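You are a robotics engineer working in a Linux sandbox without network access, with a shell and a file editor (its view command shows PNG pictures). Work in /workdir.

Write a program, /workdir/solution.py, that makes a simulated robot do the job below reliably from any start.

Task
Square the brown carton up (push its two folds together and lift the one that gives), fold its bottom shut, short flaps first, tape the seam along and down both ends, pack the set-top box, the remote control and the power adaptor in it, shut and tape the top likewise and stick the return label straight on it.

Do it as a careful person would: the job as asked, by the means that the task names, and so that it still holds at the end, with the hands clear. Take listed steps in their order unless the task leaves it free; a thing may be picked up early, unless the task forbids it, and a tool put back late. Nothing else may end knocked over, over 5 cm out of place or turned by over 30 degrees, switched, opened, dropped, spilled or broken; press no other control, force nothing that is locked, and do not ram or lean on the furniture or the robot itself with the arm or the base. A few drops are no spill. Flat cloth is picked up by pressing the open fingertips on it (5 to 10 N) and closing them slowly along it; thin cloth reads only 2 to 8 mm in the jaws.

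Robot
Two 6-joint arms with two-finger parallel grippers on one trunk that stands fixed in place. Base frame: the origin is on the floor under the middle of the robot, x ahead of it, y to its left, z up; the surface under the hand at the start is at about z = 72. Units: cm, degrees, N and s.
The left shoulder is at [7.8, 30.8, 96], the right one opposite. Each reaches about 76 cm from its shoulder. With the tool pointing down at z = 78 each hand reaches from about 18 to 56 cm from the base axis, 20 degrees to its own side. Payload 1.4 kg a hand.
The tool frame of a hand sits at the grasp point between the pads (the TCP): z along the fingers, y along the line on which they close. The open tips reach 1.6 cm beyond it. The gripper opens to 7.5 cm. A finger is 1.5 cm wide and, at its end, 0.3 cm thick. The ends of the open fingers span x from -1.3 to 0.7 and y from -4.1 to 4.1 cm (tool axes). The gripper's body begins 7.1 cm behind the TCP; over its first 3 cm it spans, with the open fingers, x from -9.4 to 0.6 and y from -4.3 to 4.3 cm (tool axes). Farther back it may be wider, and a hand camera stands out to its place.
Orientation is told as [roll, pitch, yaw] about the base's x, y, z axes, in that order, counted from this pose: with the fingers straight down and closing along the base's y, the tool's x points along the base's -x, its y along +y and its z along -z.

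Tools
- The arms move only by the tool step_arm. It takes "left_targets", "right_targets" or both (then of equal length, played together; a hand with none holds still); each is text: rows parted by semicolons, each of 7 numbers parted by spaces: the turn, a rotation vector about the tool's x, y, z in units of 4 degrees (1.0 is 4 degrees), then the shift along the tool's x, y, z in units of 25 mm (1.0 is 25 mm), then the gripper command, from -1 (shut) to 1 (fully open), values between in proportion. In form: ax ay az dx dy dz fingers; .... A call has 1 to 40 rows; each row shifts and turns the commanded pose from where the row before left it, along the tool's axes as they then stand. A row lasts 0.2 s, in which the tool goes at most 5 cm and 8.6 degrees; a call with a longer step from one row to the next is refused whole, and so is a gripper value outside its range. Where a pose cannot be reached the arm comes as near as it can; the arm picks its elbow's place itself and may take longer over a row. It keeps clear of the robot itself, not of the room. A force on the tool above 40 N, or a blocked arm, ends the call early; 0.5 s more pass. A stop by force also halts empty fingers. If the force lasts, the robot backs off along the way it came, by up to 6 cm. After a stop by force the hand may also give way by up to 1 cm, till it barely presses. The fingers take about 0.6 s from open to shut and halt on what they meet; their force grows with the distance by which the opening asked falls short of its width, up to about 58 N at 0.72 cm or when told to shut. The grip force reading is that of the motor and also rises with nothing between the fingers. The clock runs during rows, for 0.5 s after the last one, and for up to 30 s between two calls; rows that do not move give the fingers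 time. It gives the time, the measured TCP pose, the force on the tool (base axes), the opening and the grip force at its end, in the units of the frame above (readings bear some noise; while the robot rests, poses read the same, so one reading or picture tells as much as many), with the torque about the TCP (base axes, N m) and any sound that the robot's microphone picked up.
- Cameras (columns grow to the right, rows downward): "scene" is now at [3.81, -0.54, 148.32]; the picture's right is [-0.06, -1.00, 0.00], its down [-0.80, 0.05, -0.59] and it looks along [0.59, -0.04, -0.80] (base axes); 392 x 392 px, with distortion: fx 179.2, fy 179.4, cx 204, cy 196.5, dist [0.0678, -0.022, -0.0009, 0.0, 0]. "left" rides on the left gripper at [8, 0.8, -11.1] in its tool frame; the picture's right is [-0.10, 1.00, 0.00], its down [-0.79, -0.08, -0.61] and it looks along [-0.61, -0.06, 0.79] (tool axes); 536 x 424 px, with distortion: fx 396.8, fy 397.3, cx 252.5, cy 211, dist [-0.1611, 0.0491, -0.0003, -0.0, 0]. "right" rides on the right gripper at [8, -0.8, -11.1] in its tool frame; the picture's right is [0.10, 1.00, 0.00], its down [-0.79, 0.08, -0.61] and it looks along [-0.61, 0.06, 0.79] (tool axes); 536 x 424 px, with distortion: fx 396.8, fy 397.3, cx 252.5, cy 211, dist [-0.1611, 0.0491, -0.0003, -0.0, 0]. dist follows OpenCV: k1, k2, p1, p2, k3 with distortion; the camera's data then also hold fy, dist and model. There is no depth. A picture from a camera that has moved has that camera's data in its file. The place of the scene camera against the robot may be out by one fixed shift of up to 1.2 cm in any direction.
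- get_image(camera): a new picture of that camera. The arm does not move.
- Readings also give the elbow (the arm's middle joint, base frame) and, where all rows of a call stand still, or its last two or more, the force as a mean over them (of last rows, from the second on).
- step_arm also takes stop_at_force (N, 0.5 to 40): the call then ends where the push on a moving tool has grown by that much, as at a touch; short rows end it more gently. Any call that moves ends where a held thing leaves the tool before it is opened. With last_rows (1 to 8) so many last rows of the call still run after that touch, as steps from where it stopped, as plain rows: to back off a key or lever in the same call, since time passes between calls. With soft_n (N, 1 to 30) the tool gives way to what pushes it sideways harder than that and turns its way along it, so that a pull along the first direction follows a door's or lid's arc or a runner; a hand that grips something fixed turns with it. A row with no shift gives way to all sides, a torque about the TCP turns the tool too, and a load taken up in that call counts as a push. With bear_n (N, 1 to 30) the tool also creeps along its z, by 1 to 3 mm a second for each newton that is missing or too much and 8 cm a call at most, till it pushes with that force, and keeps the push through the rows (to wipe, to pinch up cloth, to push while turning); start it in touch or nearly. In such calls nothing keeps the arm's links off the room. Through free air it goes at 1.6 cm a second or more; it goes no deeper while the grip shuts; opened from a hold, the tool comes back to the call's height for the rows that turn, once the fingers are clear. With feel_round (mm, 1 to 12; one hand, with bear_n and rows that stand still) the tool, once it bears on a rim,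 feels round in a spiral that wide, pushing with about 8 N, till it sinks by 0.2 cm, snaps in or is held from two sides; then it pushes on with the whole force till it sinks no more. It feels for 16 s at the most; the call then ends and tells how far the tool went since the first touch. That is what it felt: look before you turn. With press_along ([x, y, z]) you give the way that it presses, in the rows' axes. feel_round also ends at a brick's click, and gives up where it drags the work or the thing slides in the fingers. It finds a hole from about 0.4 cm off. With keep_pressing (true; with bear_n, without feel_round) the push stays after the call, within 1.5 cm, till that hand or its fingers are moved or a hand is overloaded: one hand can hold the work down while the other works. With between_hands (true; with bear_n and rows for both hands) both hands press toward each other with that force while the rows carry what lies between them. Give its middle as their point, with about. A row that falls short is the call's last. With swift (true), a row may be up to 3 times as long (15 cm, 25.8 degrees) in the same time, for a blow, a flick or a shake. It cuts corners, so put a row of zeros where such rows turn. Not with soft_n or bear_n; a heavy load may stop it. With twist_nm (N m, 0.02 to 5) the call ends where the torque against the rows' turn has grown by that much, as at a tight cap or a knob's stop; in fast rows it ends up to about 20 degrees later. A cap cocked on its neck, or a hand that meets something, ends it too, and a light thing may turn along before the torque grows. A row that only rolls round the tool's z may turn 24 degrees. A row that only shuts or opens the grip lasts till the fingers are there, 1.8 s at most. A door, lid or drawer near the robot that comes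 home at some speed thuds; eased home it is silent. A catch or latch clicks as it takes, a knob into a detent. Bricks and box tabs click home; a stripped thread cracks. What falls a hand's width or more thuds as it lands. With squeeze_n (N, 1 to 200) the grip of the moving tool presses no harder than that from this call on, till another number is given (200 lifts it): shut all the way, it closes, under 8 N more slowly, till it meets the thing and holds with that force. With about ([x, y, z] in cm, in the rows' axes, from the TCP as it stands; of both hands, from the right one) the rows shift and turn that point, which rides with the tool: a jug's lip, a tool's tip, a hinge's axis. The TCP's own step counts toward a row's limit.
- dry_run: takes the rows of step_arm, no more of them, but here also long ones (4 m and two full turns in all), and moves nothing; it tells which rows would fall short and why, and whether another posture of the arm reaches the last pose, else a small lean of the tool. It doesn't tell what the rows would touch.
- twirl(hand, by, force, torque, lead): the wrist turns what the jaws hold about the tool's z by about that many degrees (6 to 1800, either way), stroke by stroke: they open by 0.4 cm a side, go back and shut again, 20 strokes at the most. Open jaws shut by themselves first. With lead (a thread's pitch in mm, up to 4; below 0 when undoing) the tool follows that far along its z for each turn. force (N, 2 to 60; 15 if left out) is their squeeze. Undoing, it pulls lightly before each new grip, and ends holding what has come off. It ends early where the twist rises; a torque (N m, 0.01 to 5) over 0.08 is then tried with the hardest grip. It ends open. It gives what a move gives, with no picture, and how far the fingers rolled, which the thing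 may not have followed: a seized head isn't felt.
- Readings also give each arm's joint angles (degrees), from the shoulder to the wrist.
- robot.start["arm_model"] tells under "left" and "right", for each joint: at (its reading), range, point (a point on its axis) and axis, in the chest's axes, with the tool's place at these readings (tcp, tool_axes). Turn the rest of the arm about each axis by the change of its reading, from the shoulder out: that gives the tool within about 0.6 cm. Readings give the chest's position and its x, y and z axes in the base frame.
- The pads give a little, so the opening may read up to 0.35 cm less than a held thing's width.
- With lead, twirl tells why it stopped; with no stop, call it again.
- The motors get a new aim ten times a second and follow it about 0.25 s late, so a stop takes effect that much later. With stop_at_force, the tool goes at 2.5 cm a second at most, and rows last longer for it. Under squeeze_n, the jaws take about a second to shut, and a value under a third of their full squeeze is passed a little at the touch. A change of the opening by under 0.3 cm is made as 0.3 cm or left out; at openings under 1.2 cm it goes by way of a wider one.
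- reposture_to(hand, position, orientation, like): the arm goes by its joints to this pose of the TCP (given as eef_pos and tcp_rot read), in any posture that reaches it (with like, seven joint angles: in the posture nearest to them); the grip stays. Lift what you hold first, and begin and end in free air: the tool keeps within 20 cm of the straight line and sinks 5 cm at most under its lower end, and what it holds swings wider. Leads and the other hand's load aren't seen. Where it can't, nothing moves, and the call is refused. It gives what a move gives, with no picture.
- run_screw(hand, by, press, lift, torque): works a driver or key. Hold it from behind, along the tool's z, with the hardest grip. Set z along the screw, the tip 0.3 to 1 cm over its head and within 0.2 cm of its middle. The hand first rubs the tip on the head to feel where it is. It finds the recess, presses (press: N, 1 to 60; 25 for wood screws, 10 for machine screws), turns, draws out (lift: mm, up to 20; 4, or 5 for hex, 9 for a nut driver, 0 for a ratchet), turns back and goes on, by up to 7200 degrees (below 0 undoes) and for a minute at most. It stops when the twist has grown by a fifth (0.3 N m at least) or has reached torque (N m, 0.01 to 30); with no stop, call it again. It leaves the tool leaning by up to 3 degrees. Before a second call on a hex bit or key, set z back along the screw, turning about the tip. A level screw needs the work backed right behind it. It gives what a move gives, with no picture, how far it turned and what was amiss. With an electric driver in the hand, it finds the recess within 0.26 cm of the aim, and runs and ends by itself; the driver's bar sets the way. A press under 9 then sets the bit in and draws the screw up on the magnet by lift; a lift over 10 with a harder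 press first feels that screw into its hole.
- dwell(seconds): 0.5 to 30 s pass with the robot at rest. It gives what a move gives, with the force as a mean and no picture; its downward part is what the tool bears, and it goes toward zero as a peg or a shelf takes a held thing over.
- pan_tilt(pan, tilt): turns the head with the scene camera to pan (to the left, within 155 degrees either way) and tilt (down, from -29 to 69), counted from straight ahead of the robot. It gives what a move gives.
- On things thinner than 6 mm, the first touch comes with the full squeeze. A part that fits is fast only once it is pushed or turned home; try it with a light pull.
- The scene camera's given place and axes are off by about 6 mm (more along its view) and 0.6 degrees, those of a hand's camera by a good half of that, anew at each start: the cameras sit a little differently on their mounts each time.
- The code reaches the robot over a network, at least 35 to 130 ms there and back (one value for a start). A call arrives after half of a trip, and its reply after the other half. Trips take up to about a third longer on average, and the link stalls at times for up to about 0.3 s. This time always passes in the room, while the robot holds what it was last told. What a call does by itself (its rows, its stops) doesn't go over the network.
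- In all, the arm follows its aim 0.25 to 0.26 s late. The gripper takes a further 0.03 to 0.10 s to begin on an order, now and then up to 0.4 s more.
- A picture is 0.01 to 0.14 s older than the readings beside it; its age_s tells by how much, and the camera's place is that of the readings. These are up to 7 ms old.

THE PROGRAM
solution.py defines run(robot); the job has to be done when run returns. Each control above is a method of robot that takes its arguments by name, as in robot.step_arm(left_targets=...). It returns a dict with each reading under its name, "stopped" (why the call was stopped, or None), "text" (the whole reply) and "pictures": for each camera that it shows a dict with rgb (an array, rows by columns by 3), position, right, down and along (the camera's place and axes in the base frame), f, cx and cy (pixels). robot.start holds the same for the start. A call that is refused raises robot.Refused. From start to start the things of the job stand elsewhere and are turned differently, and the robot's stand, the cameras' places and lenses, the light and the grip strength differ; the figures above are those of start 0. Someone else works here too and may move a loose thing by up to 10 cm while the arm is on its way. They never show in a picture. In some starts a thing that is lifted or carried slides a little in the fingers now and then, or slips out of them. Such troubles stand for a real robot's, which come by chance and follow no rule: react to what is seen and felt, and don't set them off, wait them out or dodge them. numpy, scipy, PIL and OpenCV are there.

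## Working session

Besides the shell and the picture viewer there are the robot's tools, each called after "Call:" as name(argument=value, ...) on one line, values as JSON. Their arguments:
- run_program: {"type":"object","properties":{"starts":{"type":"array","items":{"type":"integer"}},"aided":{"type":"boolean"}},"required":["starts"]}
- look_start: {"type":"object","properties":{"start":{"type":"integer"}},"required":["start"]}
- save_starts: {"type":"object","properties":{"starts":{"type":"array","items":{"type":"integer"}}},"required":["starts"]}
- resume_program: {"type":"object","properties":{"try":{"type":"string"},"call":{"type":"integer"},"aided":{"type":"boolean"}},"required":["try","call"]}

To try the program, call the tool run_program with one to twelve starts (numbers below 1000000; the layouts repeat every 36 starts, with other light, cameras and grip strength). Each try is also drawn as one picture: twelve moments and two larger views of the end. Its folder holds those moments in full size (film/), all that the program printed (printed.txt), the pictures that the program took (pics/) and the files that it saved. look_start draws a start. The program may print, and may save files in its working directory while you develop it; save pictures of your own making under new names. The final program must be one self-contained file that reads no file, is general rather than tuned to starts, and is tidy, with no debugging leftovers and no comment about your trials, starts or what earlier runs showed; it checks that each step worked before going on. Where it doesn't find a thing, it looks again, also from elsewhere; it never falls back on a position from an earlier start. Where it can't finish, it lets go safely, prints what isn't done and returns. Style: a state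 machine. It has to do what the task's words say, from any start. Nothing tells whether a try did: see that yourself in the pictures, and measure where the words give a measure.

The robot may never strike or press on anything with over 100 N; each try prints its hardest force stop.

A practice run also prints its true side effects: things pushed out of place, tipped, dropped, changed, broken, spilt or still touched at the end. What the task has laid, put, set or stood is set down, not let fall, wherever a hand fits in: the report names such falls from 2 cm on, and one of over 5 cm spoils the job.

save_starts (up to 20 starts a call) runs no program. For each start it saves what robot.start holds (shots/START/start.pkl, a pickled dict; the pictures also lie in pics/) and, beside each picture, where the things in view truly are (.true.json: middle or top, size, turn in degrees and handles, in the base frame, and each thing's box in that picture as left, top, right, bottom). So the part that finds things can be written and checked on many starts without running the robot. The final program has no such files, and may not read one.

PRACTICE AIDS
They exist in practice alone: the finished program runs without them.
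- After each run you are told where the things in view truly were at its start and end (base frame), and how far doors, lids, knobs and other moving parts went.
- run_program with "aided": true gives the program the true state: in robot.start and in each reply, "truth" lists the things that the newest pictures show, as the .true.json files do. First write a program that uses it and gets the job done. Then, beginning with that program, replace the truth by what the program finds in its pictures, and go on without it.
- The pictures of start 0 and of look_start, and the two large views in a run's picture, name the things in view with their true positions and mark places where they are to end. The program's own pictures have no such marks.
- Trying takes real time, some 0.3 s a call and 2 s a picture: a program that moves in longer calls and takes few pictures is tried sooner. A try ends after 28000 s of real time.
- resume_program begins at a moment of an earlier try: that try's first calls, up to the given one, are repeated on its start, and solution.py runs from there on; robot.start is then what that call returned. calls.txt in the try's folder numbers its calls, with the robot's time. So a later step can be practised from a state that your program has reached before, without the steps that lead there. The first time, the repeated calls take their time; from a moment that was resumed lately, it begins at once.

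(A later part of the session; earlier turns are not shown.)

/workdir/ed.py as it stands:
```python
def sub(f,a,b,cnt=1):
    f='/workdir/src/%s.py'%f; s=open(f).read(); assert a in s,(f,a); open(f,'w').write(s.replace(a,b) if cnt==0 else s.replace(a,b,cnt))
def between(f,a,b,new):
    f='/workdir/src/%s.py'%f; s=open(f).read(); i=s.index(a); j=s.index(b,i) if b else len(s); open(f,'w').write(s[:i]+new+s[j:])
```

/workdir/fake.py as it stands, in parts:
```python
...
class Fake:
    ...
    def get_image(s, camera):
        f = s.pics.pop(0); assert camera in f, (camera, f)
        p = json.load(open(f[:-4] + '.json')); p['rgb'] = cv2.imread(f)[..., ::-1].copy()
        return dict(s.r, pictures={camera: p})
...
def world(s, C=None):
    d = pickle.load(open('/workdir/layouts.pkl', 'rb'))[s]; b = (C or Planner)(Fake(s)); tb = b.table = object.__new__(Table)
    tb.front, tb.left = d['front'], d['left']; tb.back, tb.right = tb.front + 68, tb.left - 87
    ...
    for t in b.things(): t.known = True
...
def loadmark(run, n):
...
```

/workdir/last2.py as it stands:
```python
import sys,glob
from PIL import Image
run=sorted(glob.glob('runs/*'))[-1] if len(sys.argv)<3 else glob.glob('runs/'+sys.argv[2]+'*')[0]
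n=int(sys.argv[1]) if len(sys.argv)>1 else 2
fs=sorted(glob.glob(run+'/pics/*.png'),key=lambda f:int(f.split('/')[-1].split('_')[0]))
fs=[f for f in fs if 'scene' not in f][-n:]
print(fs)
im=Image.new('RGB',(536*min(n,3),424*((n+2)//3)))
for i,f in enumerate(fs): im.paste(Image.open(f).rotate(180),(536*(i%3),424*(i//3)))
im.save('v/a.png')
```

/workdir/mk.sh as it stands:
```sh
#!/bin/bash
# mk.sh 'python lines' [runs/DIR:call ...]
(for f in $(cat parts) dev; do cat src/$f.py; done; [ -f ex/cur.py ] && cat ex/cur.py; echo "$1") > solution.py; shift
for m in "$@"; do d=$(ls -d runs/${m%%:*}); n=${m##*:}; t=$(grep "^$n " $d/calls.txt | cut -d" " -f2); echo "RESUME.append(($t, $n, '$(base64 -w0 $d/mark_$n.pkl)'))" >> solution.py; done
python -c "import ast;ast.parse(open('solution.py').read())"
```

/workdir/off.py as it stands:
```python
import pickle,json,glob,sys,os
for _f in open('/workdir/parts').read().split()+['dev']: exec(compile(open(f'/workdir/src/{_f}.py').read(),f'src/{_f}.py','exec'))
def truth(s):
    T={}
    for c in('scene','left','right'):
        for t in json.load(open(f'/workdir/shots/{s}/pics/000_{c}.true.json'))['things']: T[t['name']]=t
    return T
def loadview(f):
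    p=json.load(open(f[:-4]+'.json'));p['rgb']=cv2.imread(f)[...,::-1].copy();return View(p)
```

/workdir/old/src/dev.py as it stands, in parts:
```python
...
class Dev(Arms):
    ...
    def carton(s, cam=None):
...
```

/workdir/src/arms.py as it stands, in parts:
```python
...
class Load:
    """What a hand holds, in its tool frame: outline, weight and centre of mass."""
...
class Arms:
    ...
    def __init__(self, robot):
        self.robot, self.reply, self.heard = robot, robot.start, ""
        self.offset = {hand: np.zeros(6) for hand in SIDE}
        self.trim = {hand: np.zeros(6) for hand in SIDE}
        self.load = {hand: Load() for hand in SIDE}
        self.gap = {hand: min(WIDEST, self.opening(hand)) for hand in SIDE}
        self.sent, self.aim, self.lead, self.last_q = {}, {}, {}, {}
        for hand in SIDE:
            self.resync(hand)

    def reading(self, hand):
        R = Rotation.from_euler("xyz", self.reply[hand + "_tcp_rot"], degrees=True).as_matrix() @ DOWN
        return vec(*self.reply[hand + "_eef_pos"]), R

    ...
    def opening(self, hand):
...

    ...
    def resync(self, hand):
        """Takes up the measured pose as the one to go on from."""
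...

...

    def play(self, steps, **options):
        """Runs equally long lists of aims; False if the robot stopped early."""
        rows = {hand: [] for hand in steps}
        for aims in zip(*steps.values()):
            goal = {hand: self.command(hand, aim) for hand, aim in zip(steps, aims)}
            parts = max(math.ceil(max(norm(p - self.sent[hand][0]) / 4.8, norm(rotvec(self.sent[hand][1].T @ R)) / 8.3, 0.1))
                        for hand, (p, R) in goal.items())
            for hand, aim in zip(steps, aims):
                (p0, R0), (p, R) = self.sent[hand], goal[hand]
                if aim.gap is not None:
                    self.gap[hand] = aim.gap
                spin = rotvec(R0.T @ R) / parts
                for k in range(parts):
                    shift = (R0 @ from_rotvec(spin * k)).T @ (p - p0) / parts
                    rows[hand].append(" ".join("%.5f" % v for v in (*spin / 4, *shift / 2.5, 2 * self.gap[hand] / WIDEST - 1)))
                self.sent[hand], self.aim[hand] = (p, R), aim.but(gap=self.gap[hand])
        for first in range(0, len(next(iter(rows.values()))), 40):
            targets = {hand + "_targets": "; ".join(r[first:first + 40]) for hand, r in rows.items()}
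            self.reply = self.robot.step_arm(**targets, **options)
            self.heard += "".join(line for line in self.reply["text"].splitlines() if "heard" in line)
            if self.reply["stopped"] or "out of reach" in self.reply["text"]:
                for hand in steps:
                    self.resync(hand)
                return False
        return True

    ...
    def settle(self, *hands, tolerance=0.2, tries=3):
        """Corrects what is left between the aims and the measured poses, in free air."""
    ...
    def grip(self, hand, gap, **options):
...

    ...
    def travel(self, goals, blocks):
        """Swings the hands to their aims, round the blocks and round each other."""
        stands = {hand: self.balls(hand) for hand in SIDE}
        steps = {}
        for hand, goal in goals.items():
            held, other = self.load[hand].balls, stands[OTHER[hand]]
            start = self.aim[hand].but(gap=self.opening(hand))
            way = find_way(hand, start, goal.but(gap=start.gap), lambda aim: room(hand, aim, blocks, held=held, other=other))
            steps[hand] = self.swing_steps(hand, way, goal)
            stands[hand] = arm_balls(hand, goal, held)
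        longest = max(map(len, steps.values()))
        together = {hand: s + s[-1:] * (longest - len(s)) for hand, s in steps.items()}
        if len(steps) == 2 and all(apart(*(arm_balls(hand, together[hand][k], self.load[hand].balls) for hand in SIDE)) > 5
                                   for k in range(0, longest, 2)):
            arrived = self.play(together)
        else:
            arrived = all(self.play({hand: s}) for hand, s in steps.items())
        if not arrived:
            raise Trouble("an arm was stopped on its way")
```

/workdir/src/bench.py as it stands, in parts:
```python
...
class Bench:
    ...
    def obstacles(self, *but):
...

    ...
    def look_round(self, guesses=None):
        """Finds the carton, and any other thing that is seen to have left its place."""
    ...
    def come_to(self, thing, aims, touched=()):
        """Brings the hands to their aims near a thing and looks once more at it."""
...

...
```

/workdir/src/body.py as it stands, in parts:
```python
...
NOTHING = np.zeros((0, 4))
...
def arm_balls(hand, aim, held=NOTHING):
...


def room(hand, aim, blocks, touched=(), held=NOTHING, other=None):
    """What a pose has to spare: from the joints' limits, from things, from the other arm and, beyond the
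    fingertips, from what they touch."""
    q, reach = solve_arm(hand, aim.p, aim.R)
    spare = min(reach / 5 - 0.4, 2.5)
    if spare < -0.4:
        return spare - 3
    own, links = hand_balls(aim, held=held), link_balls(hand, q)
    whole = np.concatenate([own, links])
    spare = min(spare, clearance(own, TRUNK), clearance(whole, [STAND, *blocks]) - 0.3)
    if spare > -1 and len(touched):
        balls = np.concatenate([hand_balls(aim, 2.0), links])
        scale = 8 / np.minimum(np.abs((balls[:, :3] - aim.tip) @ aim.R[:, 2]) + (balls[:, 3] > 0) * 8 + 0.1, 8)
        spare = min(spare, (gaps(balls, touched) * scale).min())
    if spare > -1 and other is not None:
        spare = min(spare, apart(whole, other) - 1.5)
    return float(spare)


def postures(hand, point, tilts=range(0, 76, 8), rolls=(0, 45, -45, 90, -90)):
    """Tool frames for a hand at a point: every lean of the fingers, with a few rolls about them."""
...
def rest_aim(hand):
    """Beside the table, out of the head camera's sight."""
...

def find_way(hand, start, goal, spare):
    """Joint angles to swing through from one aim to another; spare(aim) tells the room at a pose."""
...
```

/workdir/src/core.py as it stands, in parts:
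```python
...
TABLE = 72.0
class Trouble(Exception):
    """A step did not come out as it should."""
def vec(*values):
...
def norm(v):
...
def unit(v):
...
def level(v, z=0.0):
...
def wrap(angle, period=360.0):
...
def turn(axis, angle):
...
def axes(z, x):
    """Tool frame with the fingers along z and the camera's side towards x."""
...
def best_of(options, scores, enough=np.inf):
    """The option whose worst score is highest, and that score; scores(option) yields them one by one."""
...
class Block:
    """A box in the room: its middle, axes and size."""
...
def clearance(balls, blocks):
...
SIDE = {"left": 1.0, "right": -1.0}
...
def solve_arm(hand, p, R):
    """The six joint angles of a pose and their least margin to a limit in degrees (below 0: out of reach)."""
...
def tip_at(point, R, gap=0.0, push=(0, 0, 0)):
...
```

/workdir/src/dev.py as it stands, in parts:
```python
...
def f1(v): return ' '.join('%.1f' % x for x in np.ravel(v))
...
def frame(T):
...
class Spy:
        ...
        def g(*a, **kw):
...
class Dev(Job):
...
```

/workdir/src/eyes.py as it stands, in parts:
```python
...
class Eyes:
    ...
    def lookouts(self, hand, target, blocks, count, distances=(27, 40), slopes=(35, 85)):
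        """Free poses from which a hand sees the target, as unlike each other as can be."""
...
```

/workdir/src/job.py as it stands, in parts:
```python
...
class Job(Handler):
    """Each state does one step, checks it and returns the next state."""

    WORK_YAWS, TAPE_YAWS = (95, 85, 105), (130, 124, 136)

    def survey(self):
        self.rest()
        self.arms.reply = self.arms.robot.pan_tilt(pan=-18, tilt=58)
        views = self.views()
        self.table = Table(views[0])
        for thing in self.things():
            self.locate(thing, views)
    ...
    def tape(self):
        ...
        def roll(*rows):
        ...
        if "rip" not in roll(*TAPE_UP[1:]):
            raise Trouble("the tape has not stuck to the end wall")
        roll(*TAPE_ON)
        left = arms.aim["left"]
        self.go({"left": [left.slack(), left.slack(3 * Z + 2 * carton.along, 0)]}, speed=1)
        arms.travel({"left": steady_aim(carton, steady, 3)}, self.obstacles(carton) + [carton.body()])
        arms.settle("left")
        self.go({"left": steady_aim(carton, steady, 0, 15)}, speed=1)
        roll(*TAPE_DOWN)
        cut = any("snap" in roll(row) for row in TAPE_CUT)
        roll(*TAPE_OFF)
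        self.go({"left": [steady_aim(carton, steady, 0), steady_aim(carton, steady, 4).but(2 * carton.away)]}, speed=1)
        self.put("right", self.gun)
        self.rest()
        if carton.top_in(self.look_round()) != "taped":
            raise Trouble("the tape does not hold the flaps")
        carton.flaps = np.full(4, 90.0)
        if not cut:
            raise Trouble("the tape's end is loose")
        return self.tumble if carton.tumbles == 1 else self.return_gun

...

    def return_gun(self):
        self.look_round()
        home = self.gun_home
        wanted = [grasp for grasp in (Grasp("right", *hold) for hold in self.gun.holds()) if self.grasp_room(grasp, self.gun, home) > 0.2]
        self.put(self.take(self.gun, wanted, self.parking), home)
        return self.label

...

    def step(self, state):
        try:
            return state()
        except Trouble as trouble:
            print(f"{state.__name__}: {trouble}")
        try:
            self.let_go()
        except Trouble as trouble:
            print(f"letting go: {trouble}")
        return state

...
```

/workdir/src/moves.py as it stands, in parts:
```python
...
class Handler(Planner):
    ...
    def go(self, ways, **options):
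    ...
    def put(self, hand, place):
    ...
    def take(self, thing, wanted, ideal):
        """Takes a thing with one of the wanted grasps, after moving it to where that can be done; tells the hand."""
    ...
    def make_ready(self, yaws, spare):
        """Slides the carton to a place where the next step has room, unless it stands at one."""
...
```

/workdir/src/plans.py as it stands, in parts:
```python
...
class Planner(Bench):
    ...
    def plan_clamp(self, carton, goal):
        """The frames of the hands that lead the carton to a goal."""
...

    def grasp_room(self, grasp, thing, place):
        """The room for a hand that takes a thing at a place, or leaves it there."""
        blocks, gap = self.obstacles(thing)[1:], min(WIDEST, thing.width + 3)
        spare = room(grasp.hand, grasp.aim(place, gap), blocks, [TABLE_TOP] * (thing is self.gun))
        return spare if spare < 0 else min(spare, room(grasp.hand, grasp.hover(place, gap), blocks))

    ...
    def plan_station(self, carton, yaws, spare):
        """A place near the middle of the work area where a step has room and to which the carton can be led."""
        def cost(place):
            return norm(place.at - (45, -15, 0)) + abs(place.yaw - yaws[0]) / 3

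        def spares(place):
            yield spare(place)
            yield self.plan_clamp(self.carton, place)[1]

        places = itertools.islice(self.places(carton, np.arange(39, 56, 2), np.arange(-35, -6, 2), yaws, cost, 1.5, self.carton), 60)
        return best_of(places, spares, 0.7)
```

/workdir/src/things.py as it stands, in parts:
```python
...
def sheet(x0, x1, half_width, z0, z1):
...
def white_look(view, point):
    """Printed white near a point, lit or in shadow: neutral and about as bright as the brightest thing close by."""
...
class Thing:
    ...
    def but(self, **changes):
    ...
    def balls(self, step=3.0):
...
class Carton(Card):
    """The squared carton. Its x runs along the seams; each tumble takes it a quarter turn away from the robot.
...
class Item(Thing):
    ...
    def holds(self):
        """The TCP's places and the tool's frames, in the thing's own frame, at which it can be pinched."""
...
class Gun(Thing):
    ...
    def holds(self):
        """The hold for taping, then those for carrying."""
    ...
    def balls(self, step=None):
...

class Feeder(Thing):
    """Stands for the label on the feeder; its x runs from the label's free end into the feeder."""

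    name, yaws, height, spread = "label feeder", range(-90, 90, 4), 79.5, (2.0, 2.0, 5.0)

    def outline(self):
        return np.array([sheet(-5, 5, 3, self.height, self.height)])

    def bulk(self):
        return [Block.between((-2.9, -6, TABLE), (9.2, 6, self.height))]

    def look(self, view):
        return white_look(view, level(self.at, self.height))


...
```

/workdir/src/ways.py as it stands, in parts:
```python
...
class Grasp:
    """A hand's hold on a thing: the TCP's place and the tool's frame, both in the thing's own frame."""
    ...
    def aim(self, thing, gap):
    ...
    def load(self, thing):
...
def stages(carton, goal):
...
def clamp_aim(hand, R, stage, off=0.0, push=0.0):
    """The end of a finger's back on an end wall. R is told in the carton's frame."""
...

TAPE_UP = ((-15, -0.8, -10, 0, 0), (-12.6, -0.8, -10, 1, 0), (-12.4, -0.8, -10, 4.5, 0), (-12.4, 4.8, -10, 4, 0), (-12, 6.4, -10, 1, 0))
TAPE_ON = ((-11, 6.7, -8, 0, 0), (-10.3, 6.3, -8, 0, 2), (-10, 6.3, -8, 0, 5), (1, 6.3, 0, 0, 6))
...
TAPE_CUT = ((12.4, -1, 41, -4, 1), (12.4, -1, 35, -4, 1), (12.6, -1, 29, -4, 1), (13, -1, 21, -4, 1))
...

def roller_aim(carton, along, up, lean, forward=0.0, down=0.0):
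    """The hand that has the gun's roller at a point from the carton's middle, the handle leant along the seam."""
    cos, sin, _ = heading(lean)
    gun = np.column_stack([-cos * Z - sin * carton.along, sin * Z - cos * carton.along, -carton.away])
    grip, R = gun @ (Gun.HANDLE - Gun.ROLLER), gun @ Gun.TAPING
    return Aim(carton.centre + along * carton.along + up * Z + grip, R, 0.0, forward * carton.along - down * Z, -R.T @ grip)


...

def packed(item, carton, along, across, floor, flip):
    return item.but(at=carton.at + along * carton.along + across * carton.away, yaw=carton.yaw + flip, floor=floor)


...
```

View /workdir/v/a.png

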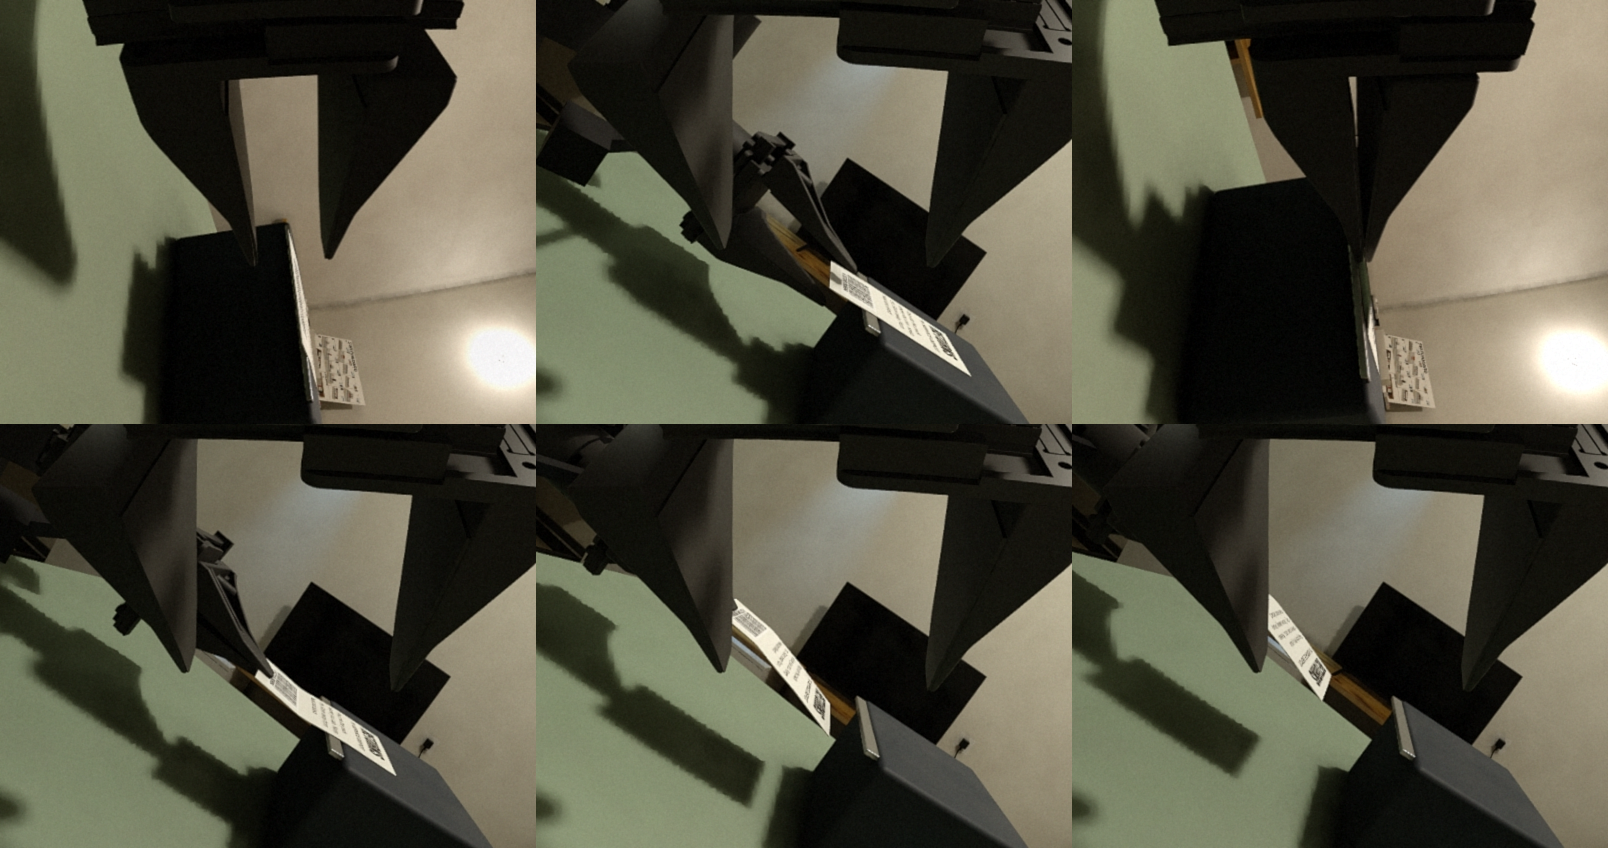

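```bash
cd /workdir && cat ed.py && python - <<'E'
from ed import *
sub('things','''class Feeder(Thing):
    """Stands for the label on the feeder; its x runs from the label's free end into the feeder."""

    name, yaws, height, spread = "label feeder", range(-90, 90, 4), 79.5, (2.0, 2.0, 5.0)

    def outline(self):
        return np.array([sheet(-5, 5, 3, self.height, self.height)])

    def bulk(self):
        return [Block.between((-2.9, -6, TABLE), (9.2, 6, self.height))]

    def look(self, view):
        return white_look(view, level(self.at, self.height))
''','''class Label(Thing):
    """Its x runs from the end that is pinched to the other one, which may hang lower by the droop."""

    name, yaws, spread, droop = "label", range(-90, 90, 4), (2.0, 2.0, 5.0), 0.0
    PINCH = -3.7 * X

    def outline(self):
        half = math.sqrt(25 - self.droop ** 2 / 4)
        return np.array([sheet(-half, half, 3, self.height + self.droop / 2, self.height - self.droop / 2)])

    def point(self, spot):
        return level(self.at, self.height) + self.R @ spot

    def look(self, view):
        return white_look(view, level(self.at, self.height))


class Feeder(Label):
    """The feeder is known by the label that lies on it."""

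    name, height = "label feeder", 79.5

    def bulk(self):
        return [Block.between((-2.9, -6, TABLE), (9.2, 6, self.height))]
''')
between('ways','TAPE_UP =','def roller_aim','''TAIL = 0.3
TAPE_UP = ((-15, TAIL, -10, 0, 0), (-12.6, TAIL, -10, 1, 0), (-12.4, TAIL, -10, 4.5, 0), (-12.4, 4.8, -10, 4, 0), (-12, 6.4, -10, 1, 0))
TAPE_ON = ((-11, 6.7, -8, 0, 0), (-10.3, 6.3, -8, 0, 2), (-10, 6.3, -8, 0, 5), (1, 6.3, 0, 0, 6))
TAPE_DOWN = ((7, 6.3, 10, 0, 6), (10.8, 6.3, 22, 0, 5), (11.4, 6.4, 28, 0, 0), (13.2, 6, 38, 0, 0), (13.4, 3.3, 46, 0, 0),
             (12.4, 3.3, 47, -3, 0), (12.4, 3, 47, -4.5, 1))
TAPE_OFF = ((13.5, 0.5, 32, 0, 0), (15.5, 1, 34, 0, 0), (15.5, 9, 30, 0, 0))


''')
sub('ways','''def packed(item''','''def pinch_frame(side, pitch):
    """Fingers along a label, one above it and one below, in the label's frame."""
    return turn(Y, pitch) @ axes(X, side * Y)


def peeling_aim(feeder, R, back, gap=0.0):
    return tip_at(feeder.point(Label.PINCH - back * R[:, 2]), feeder.R @ R, gap)


def label_place(carton, across):
    """Where the label goes: lengthwise on the middle of a long flap."""
    return Label(carton.at + across * carton.away, carton.yaw + 180).but(height=carton.rim[2], known=True)


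def laying_aim(label, R, up, gap=0.0, back=0.0):
    """The fingers that hold the label's one end so high over its place, while its other end stays put."""
    free = 5 - Label.PINCH[0]
    return tip_at(label.point((5 - math.sqrt(free ** 2 - min(up, 4.2) ** 2) - back) * X + up * Z), label.R @ R, gap)


def dab_aim(label, R, along, across=0.0, up=0.0, push=0.0):
    return tip_at(label.point(vec(along, across, up + 0.7 * abs(R[2, 0]))), R, push=-push * Z)


def packed(item''')
sub('plans','''    def grasp_room(self''','''    def plan_labelling(self, carton):
        """The left hand's frames for peeling and for laying, the label's place across the carton, the right hand's frame."""
        blocks, body = self.obstacles(self.carton), [carton.body()]
        round_feeder = self.obstacles(self.carton, self.feeder) + body

        def left_room(option):
            side, peeling, laying, across = option
            for back, gap in ((10, 0), (0, 2.5), (5, 2.5)):
                yield room("left", peeling_aim(self.feeder, pinch_frame(side, peeling), back, gap), round_feeder)
            for up, back in ((0.6, 0), (7, 0), (3, 5)):
                yield room("left", laying_aim(label_place(carton, across), pinch_frame(side, laying), up, 0, back), blocks, body)

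        options = itertools.product((1, -1), (15, 22, 8), (28, 34), (-3.9, 3.9))
        (side, peeling, laying, across), first = best_of(options, left_room, 0.8)
        label, laying = label_place(carton, across), pinch_frame(side, laying)
        left = arm_balls("left", laying_aim(label, laying, 1))
        pressing, second = best_of(postures("right", carton.rim, range(8, 50, 8), (0, 45, -45) if first > 0 else (0,)),
                                   lambda R: (room("right", dab_aim(label, R, along, 0, up), blocks, body, other=other)
                                              for along, up, other in ((0.5, 0, left), (-4.5, 0, None), (4.5, 0, left), (6, 6, left))), 1.0)
        return pinch_frame(side, peeling), laying, across, pressing, min(first, second)

    def home_room(self, carton):
        """The room for laying the gun back where it was, beside the carton."""
        blocks, home = self.obstacles(self.carton, self.gun)[1:] + carton.blocks(), self.gun_home
        return min(clearance(home.balls(), carton.blocks()) - 1.5,
                   max(room("right", Grasp("right", *hold).aim(home, 5), blocks) for hold in home.holds()))

    def grasp_room(self''')
sub('job','''        roll(*TAPE_DOWN)
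        cut = any("snap" in roll(row) for row in TAPE_CUT)
''','''        roll(*TAPE_DOWN)
        up = TAPE_DOWN[-1][1]
        for _ in range(6):
            rest = arms.now("right").point[2] - carton.height - TAIL
            if rest < 0.3:
                break
            up -= min(0.7 * rest + 0.1, 1.2)
            roll((12.4, up, 47, -4.5, 1))
        cut = any("snap" in roll((12.4, up, lean, -4, 1)) for lean in (41, 35, 29, 21))
''')
sub('job','''        return self.tumble if carton.tumbles == 1 else self.return_gun''','''        return self.tumble if carton.tumbles == 1 else self.peel''')
between('job','    def return_gun','    def step(','''    def peel(self):
        """Pinches the label's free end and draws it off the feeder."""
        arms, feeder = self.arms, self.feeder
        self.look_round()
        self.make_ready(self.LABEL_YAWS, lambda place: min(self.plan_labelling(place)[-1], self.home_room(place)))
        self.come_to(feeder, {"left": self.eyes.lookouts("left", feeder.point(0 * X), self.obstacles(), 1, (20, 30), (40, 80))[0]})
        R = self.plan_labelling(self.carton)[0]
        arms.grip("left", 2.5)
        arms.travel({"left": peeling_aim(feeder, R, 5, 2.5)}, self.obstacles())
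        self.go({"left": peeling_aim(feeder, R, 2, 2.5)}, speed=1)
        arms.settle("left")
        for back in (0, 0.6):
            self.go({"left": peeling_aim(feeder, R, back, 2.5)}, speed=0.5)
            arms.settle("left")
            arms.grip("left", 0)
            if arms.opening("left") < 0.2:
                break
            arms.grip("left", 2.5)
        else:
            raise Trouble("the fingers catch the feeder's lip")
        self.go({"left": peeling_aim(feeder, R, 10)}, speed=0.7)
        return self.stick

    def stick(self):
        return None

    def return_gun(self):
        self.look_round()
        self.make_ready(self.LABEL_YAWS, self.home_room)
        home = self.gun_home
        wanted = [grasp for grasp in (Grasp("right", *hold) for hold in self.gun.holds()) if self.grasp_room(grasp, self.gun, home) > 0.2]
        self.put(self.take(self.gun, wanted, self.parking), home)
        self.rest()
        return None

''')
sub('job','WORK_YAWS, TAPE_YAWS = (95, 85, 105), (130, 124, 136)','WORK_YAWS, TAPE_YAWS, LABEL_YAWS = (95, 85, 105), (130, 124, 136), (130, 115, 145, 100)')
E
cat > t_lab.py <<'E'
from fake import *
for k in map(int,sys.argv[1:]):
    b=world(k,Job); t0=time.time()
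    if k==8: b.gun.at[1]=-57
    b.gun_home=b.gun.but(); b.gun.at=vec(b.table.front+12,b.table.right+8,0); b.gun.yaw=25
    for i in b.items: i.floor=73
    c=b.carton=Carton((45,-15,0),130).but(tumbles=3,flaps=np.full(4,90.),known=True)
    f=lambda p: min(b.plan_labelling(p)[-1], b.home_room(p))
    now=f(c); g,s=(c,now) if now>0.4 else b.plan_station(c,b.LABEL_YAWS,f)
    P=b.plan_labelling(g)
    print(k,'now %.1f'%now,f1(g.at[:2]),g.yaw,'s %.1f lab %.1f home %.1f'%(s,P[-1],b.home_room(g)),'side',P[0][1,0],'pitch %.0f %.0f'%tuple(-np.degrees(np.arcsin([P[0][2,2],P[1][2,2]]))),P[2],'%.0fs'%(time.time()-t0),flush=True)
E
./mk.sh "" ; timeout 500 python t_lab.py 14 0 2 8 13 16 22 26 28 35 12 32
```

```text
def sub(f,a,b,cnt=1):
    f='/workdir/src/%s.py'%f; s=open(f).read(); assert a in s,(f,a); open(f,'w').write(s.replace(a,b) if cnt==0 else s.replace(a,b,cnt))
def between(f,a,b,new):
    f='/workdir/src/%s.py'%f; s=open(f).read(); i=s.index(a); j=s.index(b,i) if b else len(s); open(f,'w').write(s[:i]+new+s[j:])
14 now -0.4 41.0 -17.0 130 s 0.7 lab 0.7 home 2.5 side 0.9999999999989999 pitch 22 28 -3.9 0s
0 now 1.4 45.0 -15.0 130 s 1.4 lab 1.4 home 2.5 side -0.9999999999989999 pitch 22 28 -3.9 0s
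2 now 1.4 45.0 -15.0 130 s 1.4 lab 1.4 home 2.5 side 0.9999999999989999 pitch 22 28 -3.9 0s
8 now -0.3 45.0 -17.0 130 s 0.9 lab 0.9 home 2.5 side -0.9999999999989999 pitch 22 28 -3.9 0s
13 now 1.1 45.0 -15.0 130 s 1.1 lab 1.1 home 2.5 side 0.9999999999989999 pitch 22 28 -3.9 0s
16 now 1.4 45.0 -15.0 130 s 1.4 lab 1.4 home 2.5 side 0.9999999999989999 pitch 22 28 -3.9 0s
22 now -0.3 39.0 -19.0 130 s 0.7 lab 0.7 home 2.5 side -0.9999999999989999 pitch 22 28 -3.9 1s
26 now 1.4 45.0 -15.0 130 s 1.4 lab 1.4 home 2.5 side 0.9999999999989999 pitch 15 28 -3.9 0s
28 now -4.1 39.0 -21.0 130 s -2.3 lab -2.3 home 2.5 side 0.9999999999989999 pitch 22 28 -3.9 1s
35 now 0.7 45.0 -15.0 130 s 0.7 lab 0.7 home 2.5 side -0.9999999999989999 pitch 22 28 -3.9 0s
12 now 1.4 45.0 -15.0 130 s 1.4 lab 1.4 home 2.5 side -0.9999999999989999 pitch 15 28 -3.9 0s
32 now 1.4 45.0 -15.0 130 s 1.4 lab 1.4 home 2.5 side 0.9999999999989999 pitch 22 28 -3.9 0s
```

```bash
cd /workdir && python - <<'E'
from ed import *
sub('plans',"cost, 1.5, self.carton), 60)","cost, 1.5, self.carton), 250)")
between('job','    def stick(self):','    def return_gun','''    def stick(self):
        """Sets the label's far end on the carton, holds it down there, lets go of the near end and presses all of it on."""
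        arms, carton = self.arms, self.carton
        _, laying, across, pressing, _ = self.plan_labelling(carton)
        place = label_place(carton, across)
        arms.load["left"] = Load(Block((0, 0, 6), (6, 1.5, 9)).balls(3))
        arms.travel({"left": laying_aim(place, laying, 7), "right": dab_aim(place, pressing, 7, up=7)}, self.obstacles())
        arms.load["left"] = Load()
        arms.settle(*SIDE)
        self.lab("hover", "right")
        for up in (5, 4, 3, 2, 1):
            self.go({"left": laying_aim(place, laying, up)}, speed=0.5)
            arms.settle("left", tries=1)
            self.lab(up, "right" if up in (4, 2, 1) else "scene")

        def dabs(*spots):
            return [dab_aim(place, pressing, *spot, up, push) for spot in spots for up, push in ((1.2, 0), (0, 0), (0, 4), (0, 4), (0, 0), (1.2, 0))]

        self.go({"right": dab_aim(place, pressing, 4.2, up=2)}, speed=1.5)
        arms.settle("right")
        self.go({"right": dabs((4.2, 0), (2.5, 0), (0.8, 0))[:-2]}, speed=1)
        self.lab("held", "right")
        self.go({"left": laying_aim(place, laying, 1, 1.0)}, hold=3)
        self.lab("open", "right")
        self.go({"left": laying_aim(place, laying, 1.3, 1.0, 2.5)}, speed=0.4)
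        self.lab("back", "right")
        self.go({"left": laying_aim(place, laying, 4, 1.0, 5), "right": dab_aim(place, pressing, 0.8, up=2)}, speed=1)
        self.lab("off", "left")
        self.rest("left")
        self.go({"right": dabs(*[(along, across) for along in (0, -1.5, -3, -4.3, 1.5, 3, 4.3) for across in (0, 2, -2)])}, speed=1.2)
        self.go({"right": dab_aim(place, pressing, 4.3, up=7)}, speed=2)
        self.lab("done", "right")
        self.rest()
        self.lab("rest")
        return self.return_gun

''')
E
cat > ex/cur.py <<'E'
def lab(s, tag, cam='scene'):
    a = s.arms; a.robot.get_image(camera=cam); T = a.robot.T; n = a.now('left'); L = T.get('return label'); c = s.carton; M = np.array([c.along, c.away, Z])
    try: cc = frame(T)[0]; cs = 'c[%s]' % f1((M @ (cc + s.gauge - c.centre))[:2])
    except Exception: cs = ''
    print(a.robot.n, tag, 'tip[%s] o%.2f' % (f1(M @ (n.tip - c.rim)), a.opening('left')), 'r[%s]' % f1(M @ (a.now('right').tip - c.rim)), L and 'L[%s] y%.0f t%s' % (f1(M @ (vec(*L['centre']) + s.gauge - c.rim)), wrap(L['yaw'] - 90 - c.yaw, 180), L.get('tilt')), cs, flush=True)
Dev.lab = lab
E
cat > conv.py <<'E'
# conv.py run n newstate : rewrite a mark's state name
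import sys,zlib,pickle,glob
f=glob.glob('/workdir/runs/%s*/mark_%s.pkl'%(sys.argv[1],sys.argv[2]))[0]
o=pickle.loads(zlib.decompress(open(f,'rb').read())); open(f,'wb').write(zlib.compress(pickle.dumps((o[0],sys.argv[3]))))
E
python conv.py 070 483 peel; ./mk.sh "STOP_AT=['return_gun',('peel',2),('stick',2)]" 070_start14:483;  timeout 500 python t_lab.py 28
```

```text
28 now -4.1 39.0 -29.0 130 s -0.9 lab -0.9 home 2.5 side 0.9999999999989999 pitch 22 28 -3.9 4s
```

Call:
resume_program(try="070_start14", call=483, aided=true)

```text
start 14: the program ran to its end; ended at 863 s after 17 calls; force stops 0; side effects: none; picture: runs/076_start14/film.png
truly, at the start (base frame, cm): brown carton middle [41.0, -13.4, 72.2], turned -88.0 degrees; set-top box middle [30.5, 11.8, 73.4], turned 117.0 degrees; brown carton inside top [36.8, -13.5, 79.8], turned -88.0 degrees; remote control middle [44.9, 20.1, 73.0], turned 17.0 degrees; power adaptor middle [47.5, 6.9, 73.5], turned 150.0 degrees; return label middle [62.3, 10.9, 79.5], turned -73.0 degrees; brown carton front bottom flap middle [32.3, -13.7, 72.2], turned to 0.0 degrees (shut 90.0, open 0.0); brown carton left bottom flap middle [32.6, -10.2, 72.8], turned to 0.0 degrees (shut 90.0, open 0.0); brown carton left wall middle [40.8, -9.9, 72.8], turned to 2.0 degrees (shut 90.0, open 0.0); brown carton back bottom flap middle [32.9, -28.7, 73.1], turned to 0.0 degrees (shut 90.0, open 0.0); brown carton back wall middle [41.6, -28.4, 73.1], turned to 178.0 degrees (shut 90.0, open 0.0); brown carton front top flap middle [49.6, -13.0, 72.2], turned to 0.0 degrees (shut 90.0, open 0.0); brown carton left top flap middle [49.1, -9.5, 72.8], turned to 0.0 degrees (shut 90.0, open 0.0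); brown carton back top flap middle [50.2, -28.0, 73.1], turned to 0.0 degrees (shut 90.0, open 0.0); blue tape gun middle [51.7, -46.1, 74.9], turned -2.0 degrees; label feeder middle [65.4, 11.8, 75.7], turned -73.0 degrees
truly, at the end (base frame, cm): brown carton middle [53.7, -14.1, 77.0], turned -52.0 degrees; set-top box middle [46.8, -22.3, 74.1], turned 132.0 degrees; return label middle [62.3, 10.9, 79.5], turned -73.0 degrees; brown carton right wall middle [54.7, -27.8, 77.0], turned to 88.7 degrees (shut 90.0, open 0.0); brown carton left top flap middle [43.3, -13.2, 81.4], turned to 90.3 degrees (shut 90.0, open 0.0); brown carton left wall middle [40.9, -10.2, 77.0], turned to 88.7 degrees (shut 90.0, open 0.0); brown carton back top flap middle [44.9, -21.5, 81.8], turned to 90.0 degrees (shut 90.0, open 0.0); brown carton front top flap middle [50.7, -16.5, 81.8], turned to 90.2 degrees (shut 90.0, open 0.0); brown carton back wall middle [41.9, -23.9, 77.0], turned to 91.3 degrees (shut 90.0, open 0.0); brown carton front bottom flap middle [50.7, -16.5, 72.2], turned to 90.0 degrees (shut 90.0, open 0.0); brown carton left bottom flap middle [43.3, -13.2, 72.5], turned to 89.7 degrees (shut 90.0, open 0.0); carton leaflet middle [79.7, -23.5, 85.3], turned -90.0 degrees; blue tape gun middle [33.8, -52.4, 74.9], turned 26.0 degrees; label feeder middle [65.4, 11.8, 75.7], turned -73.0 degrees
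truly, parts that move: brown carton front bottom flap turns from 90 (shut) to 0 (open) degrees: 0 at the start, 0 to 90 on the way, 90 at the end; brown carton left bottom flap turns from 90 (shut) to 0 (open) degrees: 0 at the start, 0 to 89.7 on the way, 89.7 at the end; brown carton left wall turns from 90 (shut) to 0 (open) degrees: 2 at the start, 2 to 88.7 on the way, 88.7 at the end; brown carton back bottom flap turns from 90 (shut) to 0 (open) degrees: 0 at the start, 0 to 0 on the way, 0 at the end; brown carton back wall turns from 90 (shut) to 0 (open) degrees: 178 at the start, 91.3 to 178 on the way, 91.3 at the end; brown carton front top flap turns from 90 (shut) to 0 (open) degrees: 0 at the start, 0 to 90.3 on the way, 90.2 at the end; brown carton left top flap turns from 90 (shut) to 0 (open) degrees: 0 at the start, 0 to 90.5 on the way, 90.3 at the end; brown carton back top flap turns from 90 (shut) to 0 (open) degrees: 0 at the start, 0 to 90.3 on the way, 90 at the end
peel: no free way for the right arm
letting go: no free way for the right arm
483 peel: T3 @47,-19,130 e[-0.1 0.2 0.2 1.9] w89/90 f90,-,90,90
```

```bash
cd /workdir && python - <<'E'
from fake import *
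j=loadmark('070_start14',483); c=j.carton; goal=c.but(at=vec(47,-19,0),yaw=130)
fr,sp=j.plan_clamp(c,goal); print(sp)
st=stages(c,goal)[-1]; j.carton=goal
A={h:clamp_aim(h,fr[h],st,3.2).but(2*Z) for h in SIDE}
for h in SIDE: print(h,solve_arm(h,A[h].p,A[h].R), room(h,A[h],j.obstacles()), f1(A[h].tip))
r=rest_aim('right'); print('rest',room('right',r,j.obstacles()), f1(r.p), j.gun.at, j.table.right, j.table.front)
other=arm_balls('left',rest_aim('left'))
t=time.time()
try: print(np.array(find_way('right',A['right'],r.but(gap=0),lambda a:room('right',a,j.obstacles(),other=other))))
except Trouble as e: print(e)
print(time.time()-t)
for d in (Z,-A['right'].R[:,2],unit(Z-A['right'].R[:,2])):
    print([round(room('right',A['right'].but(k*d),j.obstacles()),1) for k in (2,5,8,11,15)])
E
```

```text
0.9899869674116474
left (array([ 47.69,  31.78, 119.36, -11.79,  96.14,  81.77]), 36.23489724974523) 2.5 37.7 -8.0 79.8
right (array([-17.18,  76.91,  35.88,  80.59,  24.9 , -86.38]), 5.751255209165464) 0.7502510418330929 56.3 -30.0 79.8
rest 2.5 24.3 -50.3 97.0 [ 32.66 -52.09   0.  ] -61.0 24.0
no free way for the right arm
0.26547980308532715
[0.5, -3.6, -5.7, -6.6, -7.4]
[-4.2, -6.5, -7.7, -8.8, -10.1]
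[-3.5, -6.3, -7.4, -8.5, -9.9]
```

```bash
cd /workdir && python - <<'E'
from ed import *
sub('body','''def room(hand, aim, blocks, touched=(), held=NOTHING, other=None):
    """What a pose has to spare: from the joints' limits, from things, from the other arm and, beyond the
    fingertips, from what they touch."""
    q, reach = solve_arm(hand, aim.p, aim.R)
    spare = min(reach / 5 - 0.4, 2.5)''','''def room(hand, aim, blocks, touched=(), held=NOTHING, other=None, ease=5.0):
    """What a pose has to spare: from the joints' limits (ease degrees count as a centimetre), from things,
    from the other arm and, beyond the fingertips, from what they touch."""
    q, reach = solve_arm(hand, aim.p, aim.R)
    spare = min(reach / ease - 0.4, 2.5)''')
sub('arms','held=held, other=other))','held=held, other=other, ease=1.5))')
sub('arms','''    def play(self, steps, **options):
        """Runs equally long lists of aims; False if the robot stopped early."""''','''    def play(self, steps, slack=3.0, **options):
        """Runs equally long lists of aims; False if the robot stopped early or ended far short of them."""''')
sub('arms','''                    self.resync(hand)
                return False
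        return True''','''                    self.resync(hand)
                if self.reply["stopped"] or any(norm(self.aim[hand].p - s[-1].p) > slack for hand, s in steps.items()):
                    return False
                return slack <= 1 or self.play({hand: s[-1:] for hand, s in steps.items()}, 1.0)
        return True''')
sub('plans','(15, 22, 8), (28, 34)','(15, 22, 8, 30, 38), (28, 34)')
sub('plans','options = itertools.product((1, -1), (15, 22, 8, 30, 38), (28, 34), (-3.9, 3.9))','options = itertools.product((15, 22, 8, 30, 38), (1, -1), (28, 34), (-3.9, 3.9))')
sub('plans','side, peeling, laying, across = option','peeling, side, laying, across = option')
sub('plans','(side, peeling, laying, across), first','(peeling, side, laying, across), first')
sub('plans','((10, 0), (0, 2.5), (5, 2.5))','((9.5, 0), (0, 2.5), (5, 2.5))')
sub('job','peeling_aim(feeder, R, 10)','peeling_aim(feeder, R, 9.5)')
E
./mk.sh "STOP_AT=['return_gun',('peel',2),('stick',2)]" 070_start14:483;  timeout 500 python t_lab.py 28 14 8 22 35 5 17 19 21 33
```

```text
28 now -4.1 39.0 -29.0 130 s -0.9 lab -0.9 home 2.5 side 0.9999999999989999 pitch 22 28 -3.9 5s
14 now 1.2 45.0 -15.0 130 s 1.2 lab 1.2 home 2.5 side 0.9999999999989999 pitch 30 28 -3.9 0s
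8 now 1.2 45.0 -15.0 130 s 1.2 lab 1.2 home 2.5 side -0.9999999999989999 pitch 30 28 -3.9 0s
22 now 1.2 45.0 -15.0 130 s 1.2 lab 1.2 home 2.5 side -0.9999999999989999 pitch 30 28 -3.9 0s
35 now 1.4 45.0 -15.0 130 s 1.4 lab 1.4 home 2.5 side -0.9999999999989999 pitch 30 28 -3.9 0s
5 now -5.7 45.0 -15.0 130 s -5.7 lab -5.7 home 2.5 side -0.9999999999989999 pitch 8 28 -3.9 3s
17 now 1.2 45.0 -15.0 130 s 1.2 lab 1.2 home 2.5 side -0.9999999999989999 pitch 30 28 -3.9 0s
19 now 1.0 45.0 -15.0 130 s 1.0 lab 1.0 home 2.5 side -0.9999999999989999 pitch 30 28 -3.9 0s
21 now 1.2 45.0 -15.0 130 s 1.2 lab 1.2 home 2.5 side -0.9999999999989999 pitch 30 28 -3.9 0s
33 now -1.3 41.0 -17.0 130 s 0.8 lab 0.8 home 2.5 side 0.9999999999989999 pitch 38 28 -3.9 0s
```

Call:
resume_program(try="070_start14", call=483, aided=true)

```text
start 14: the program ran to its end; ended at 964 s after 57 calls; force stops 0; side effects: none; picture: runs/077_start14/film.png
truly, at the start (base frame, cm): brown carton middle [41.0, -13.4, 72.2], turned -88.0 degrees; set-top box middle [30.5, 11.8, 73.4], turned 117.0 degrees; brown carton inside top [36.8, -13.5, 79.8], turned -88.0 degrees; remote control middle [44.9, 20.1, 73.0], turned 17.0 degrees; power adaptor middle [47.5, 6.9, 73.5], turned 150.0 degrees; return label middle [62.3, 10.9, 79.5], turned -73.0 degrees; brown carton front bottom flap middle [32.3, -13.7, 72.2], turned to 0.0 degrees (shut 90.0, open 0.0); brown carton left bottom flap middle [32.6, -10.2, 72.8], turned to 0.0 degrees (shut 90.0, open 0.0); brown carton left wall middle [40.8, -9.9, 72.8], turned to 2.0 degrees (shut 90.0, open 0.0); brown carton back bottom flap middle [32.9, -28.7, 73.1], turned to 0.0 degrees (shut 90.0, open 0.0); brown carton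 back wall middle [41.6, -28.4, 73.1], turned to 178.0 degrees (shut 90.0, open 0.0); brown carton front top flap middle [49.6, -13.0, 72.2], turned to 0.0 degrees (shut 90.0, open 0.0); brown carton left top flap middle [49.1, -9.5, 72.8], turned to 0.0 degrees (shut 90.0, open 0.0); brown carton back top flap middle [50.2, -28.0, 73.1], turned to 0.0 degrees (shut 90.0, open 0.0); blue tape gun middle [51.7, -46.1, 74.9], turned -2.0 degrees; label feeder middle [65.4, 11.8, 75.7], turned -73.0 degrees
truly, at the end (base frame, cm): return label middle [43.4, -18.0, 82.0], turned -143.0 degrees; blue tape gun middle [33.8, -52.4, 74.9], turned 26.0 degrees; brown carton back wall middle [40.3, -19.9, 77.0], turned to 91.3 degrees (shut 90.0, open 0.0); brown carton back top flap middle [43.3, -17.6, 81.8], turned to 89.9 degrees (shut 90.0, open 0.0)
truly, parts that move: brown carton front bottom flap turns from 90 (shut) to 0 (open) degrees: 0 at the start, 0 to 0 on the way, 0 at the end; brown carton left bottom flap turns from 90 (shut) to 0 (open) degrees: 0 at the start, 0 to 0 on the way, 0 at the end; brown carton left wall turns from 90 (shut) to 0 (open) degrees: 2 at the start, 2 to 88.7 on the way, 88.7 at the end; brown carton back bottom flap turns from 90 (shut) to 0 (open) degrees: 0 at the start, 0 to 0 on the way, 0 at the end; brown carton back wall turns from 90 (shut) to 0 (open) degrees: 178 at the start, 91.3 to 178 on the way, 91.3 at the end; brown carton front top flap turns from 90 (shut) to 0 (open) degrees: 0 at the start, 0 to 90.3 on the way, 90.1 at the end; brown carton left top flap turns from 90 (shut) to 0 (open) degrees: 0 at the start, 0 to 90.4 on the way, 90.3 at the end; brown carton back top flap turns from 90 (shut) to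 0 (open) degrees: 0 at the start, 0 to 90.1 on the way, 89.9 at the end
483 peel: T3 @45,-15,128 e[0.1 0.1 0.2 0.8] w89/90 f90,-,90,90
503 hover tip[2.7 -3.9 7.0] o0.04 r[-7.0 -3.9 7.1] L[-0.9 -4.3 4.2] y-1 t38 c[-0.3 -0.1]
506 5 tip[2.6 -3.7 5.3] o0.04 r[-7.0 -3.9 7.1] L[-1.2 -4.1 2.8] y-1 t35 c[-0.3 -0.1]
509 4 tip[2.7 -3.9 4.1] o0.04 r[-7.0 -3.8 7.2] L[-1.4 -4.2 2.1] y-1 t26 c[-0.3 -0.1]
511 3 tip[3.1 -3.9 3.0] o0.04 r[-7.0 -3.8 7.2] L[-1.2 -4.1 1.6] y-1 t17 c[-0.3 -0.1]
513 2 tip[3.4 -3.9 2.1] o0.04 r[-7.0 -3.8 7.2] L[-0.9 -4.1 1.1] y-1 t8 c[-0.3 -0.1]
516 1 tip[3.5 -3.8 1.4] o0.04 r[-7.0 -3.8 7.2] L[-0.9 -4.1 0.8] y-1 t1 c[-0.3 -0.1]
522 held tip[3.4 -3.8 1.4] o0.04 r[-0.9 -4.0 0.1] L[-0.9 -4.1 0.8] y-1 t0 c[-0.3 -0.1]
524 open tip[3.6 -3.8 1.3] o1.01 r[-0.9 -4.0 0.1] L[-0.8 -4.1 0.5] y-1 t0 c[-0.3 -0.1]
526 back tip[6.2 -3.6 1.0] o1.01 r[-0.9 -4.0 0.1] L[-0.8 -4.1 0.1] y-1 t0 c[-0.3 -0.1]
528 off tip[7.8 -3.7 3.8] o1.01 r[-0.8 -4.2 1.6] L[-0.8 -4.1 0.1] y-1 t0 c[-0.3 -0.1]
538 done tip[64.8 24.2 14.3] o1.01 r[-4.3 -4.1 6.8] L[-0.8 -4.1 0.0] y-1 t0 c[-0.3 -0.1]
540 rest tip[64.8 24.2 14.3] o1.01 r[-15.0 -38.5 13.6] L[-0.8 -4.1 0.0] y-1 t0 c[-0.7 -0.1]
497 stick: T3 @45,-15,128 e[-0.4 0.6 0.2 0.8] w89/90 f-,90,-,90
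```

```bash
cd /workdir && python last2.py 9
```

```text
['runs/077_start14/pics/566_right.png', 'runs/077_start14/pics/572_right.png', 'runs/077_start14/pics/576_right.png', 'runs/077_start14/pics/579_right.png', 'runs/077_start14/pics/585_right.png', 'runs/077_start14/pics/587_right.png', 'runs/077_start14/pics/589_right.png', 'runs/077_start14/pics/591_left.png', 'runs/077_start14/pics/602_right.png']
```

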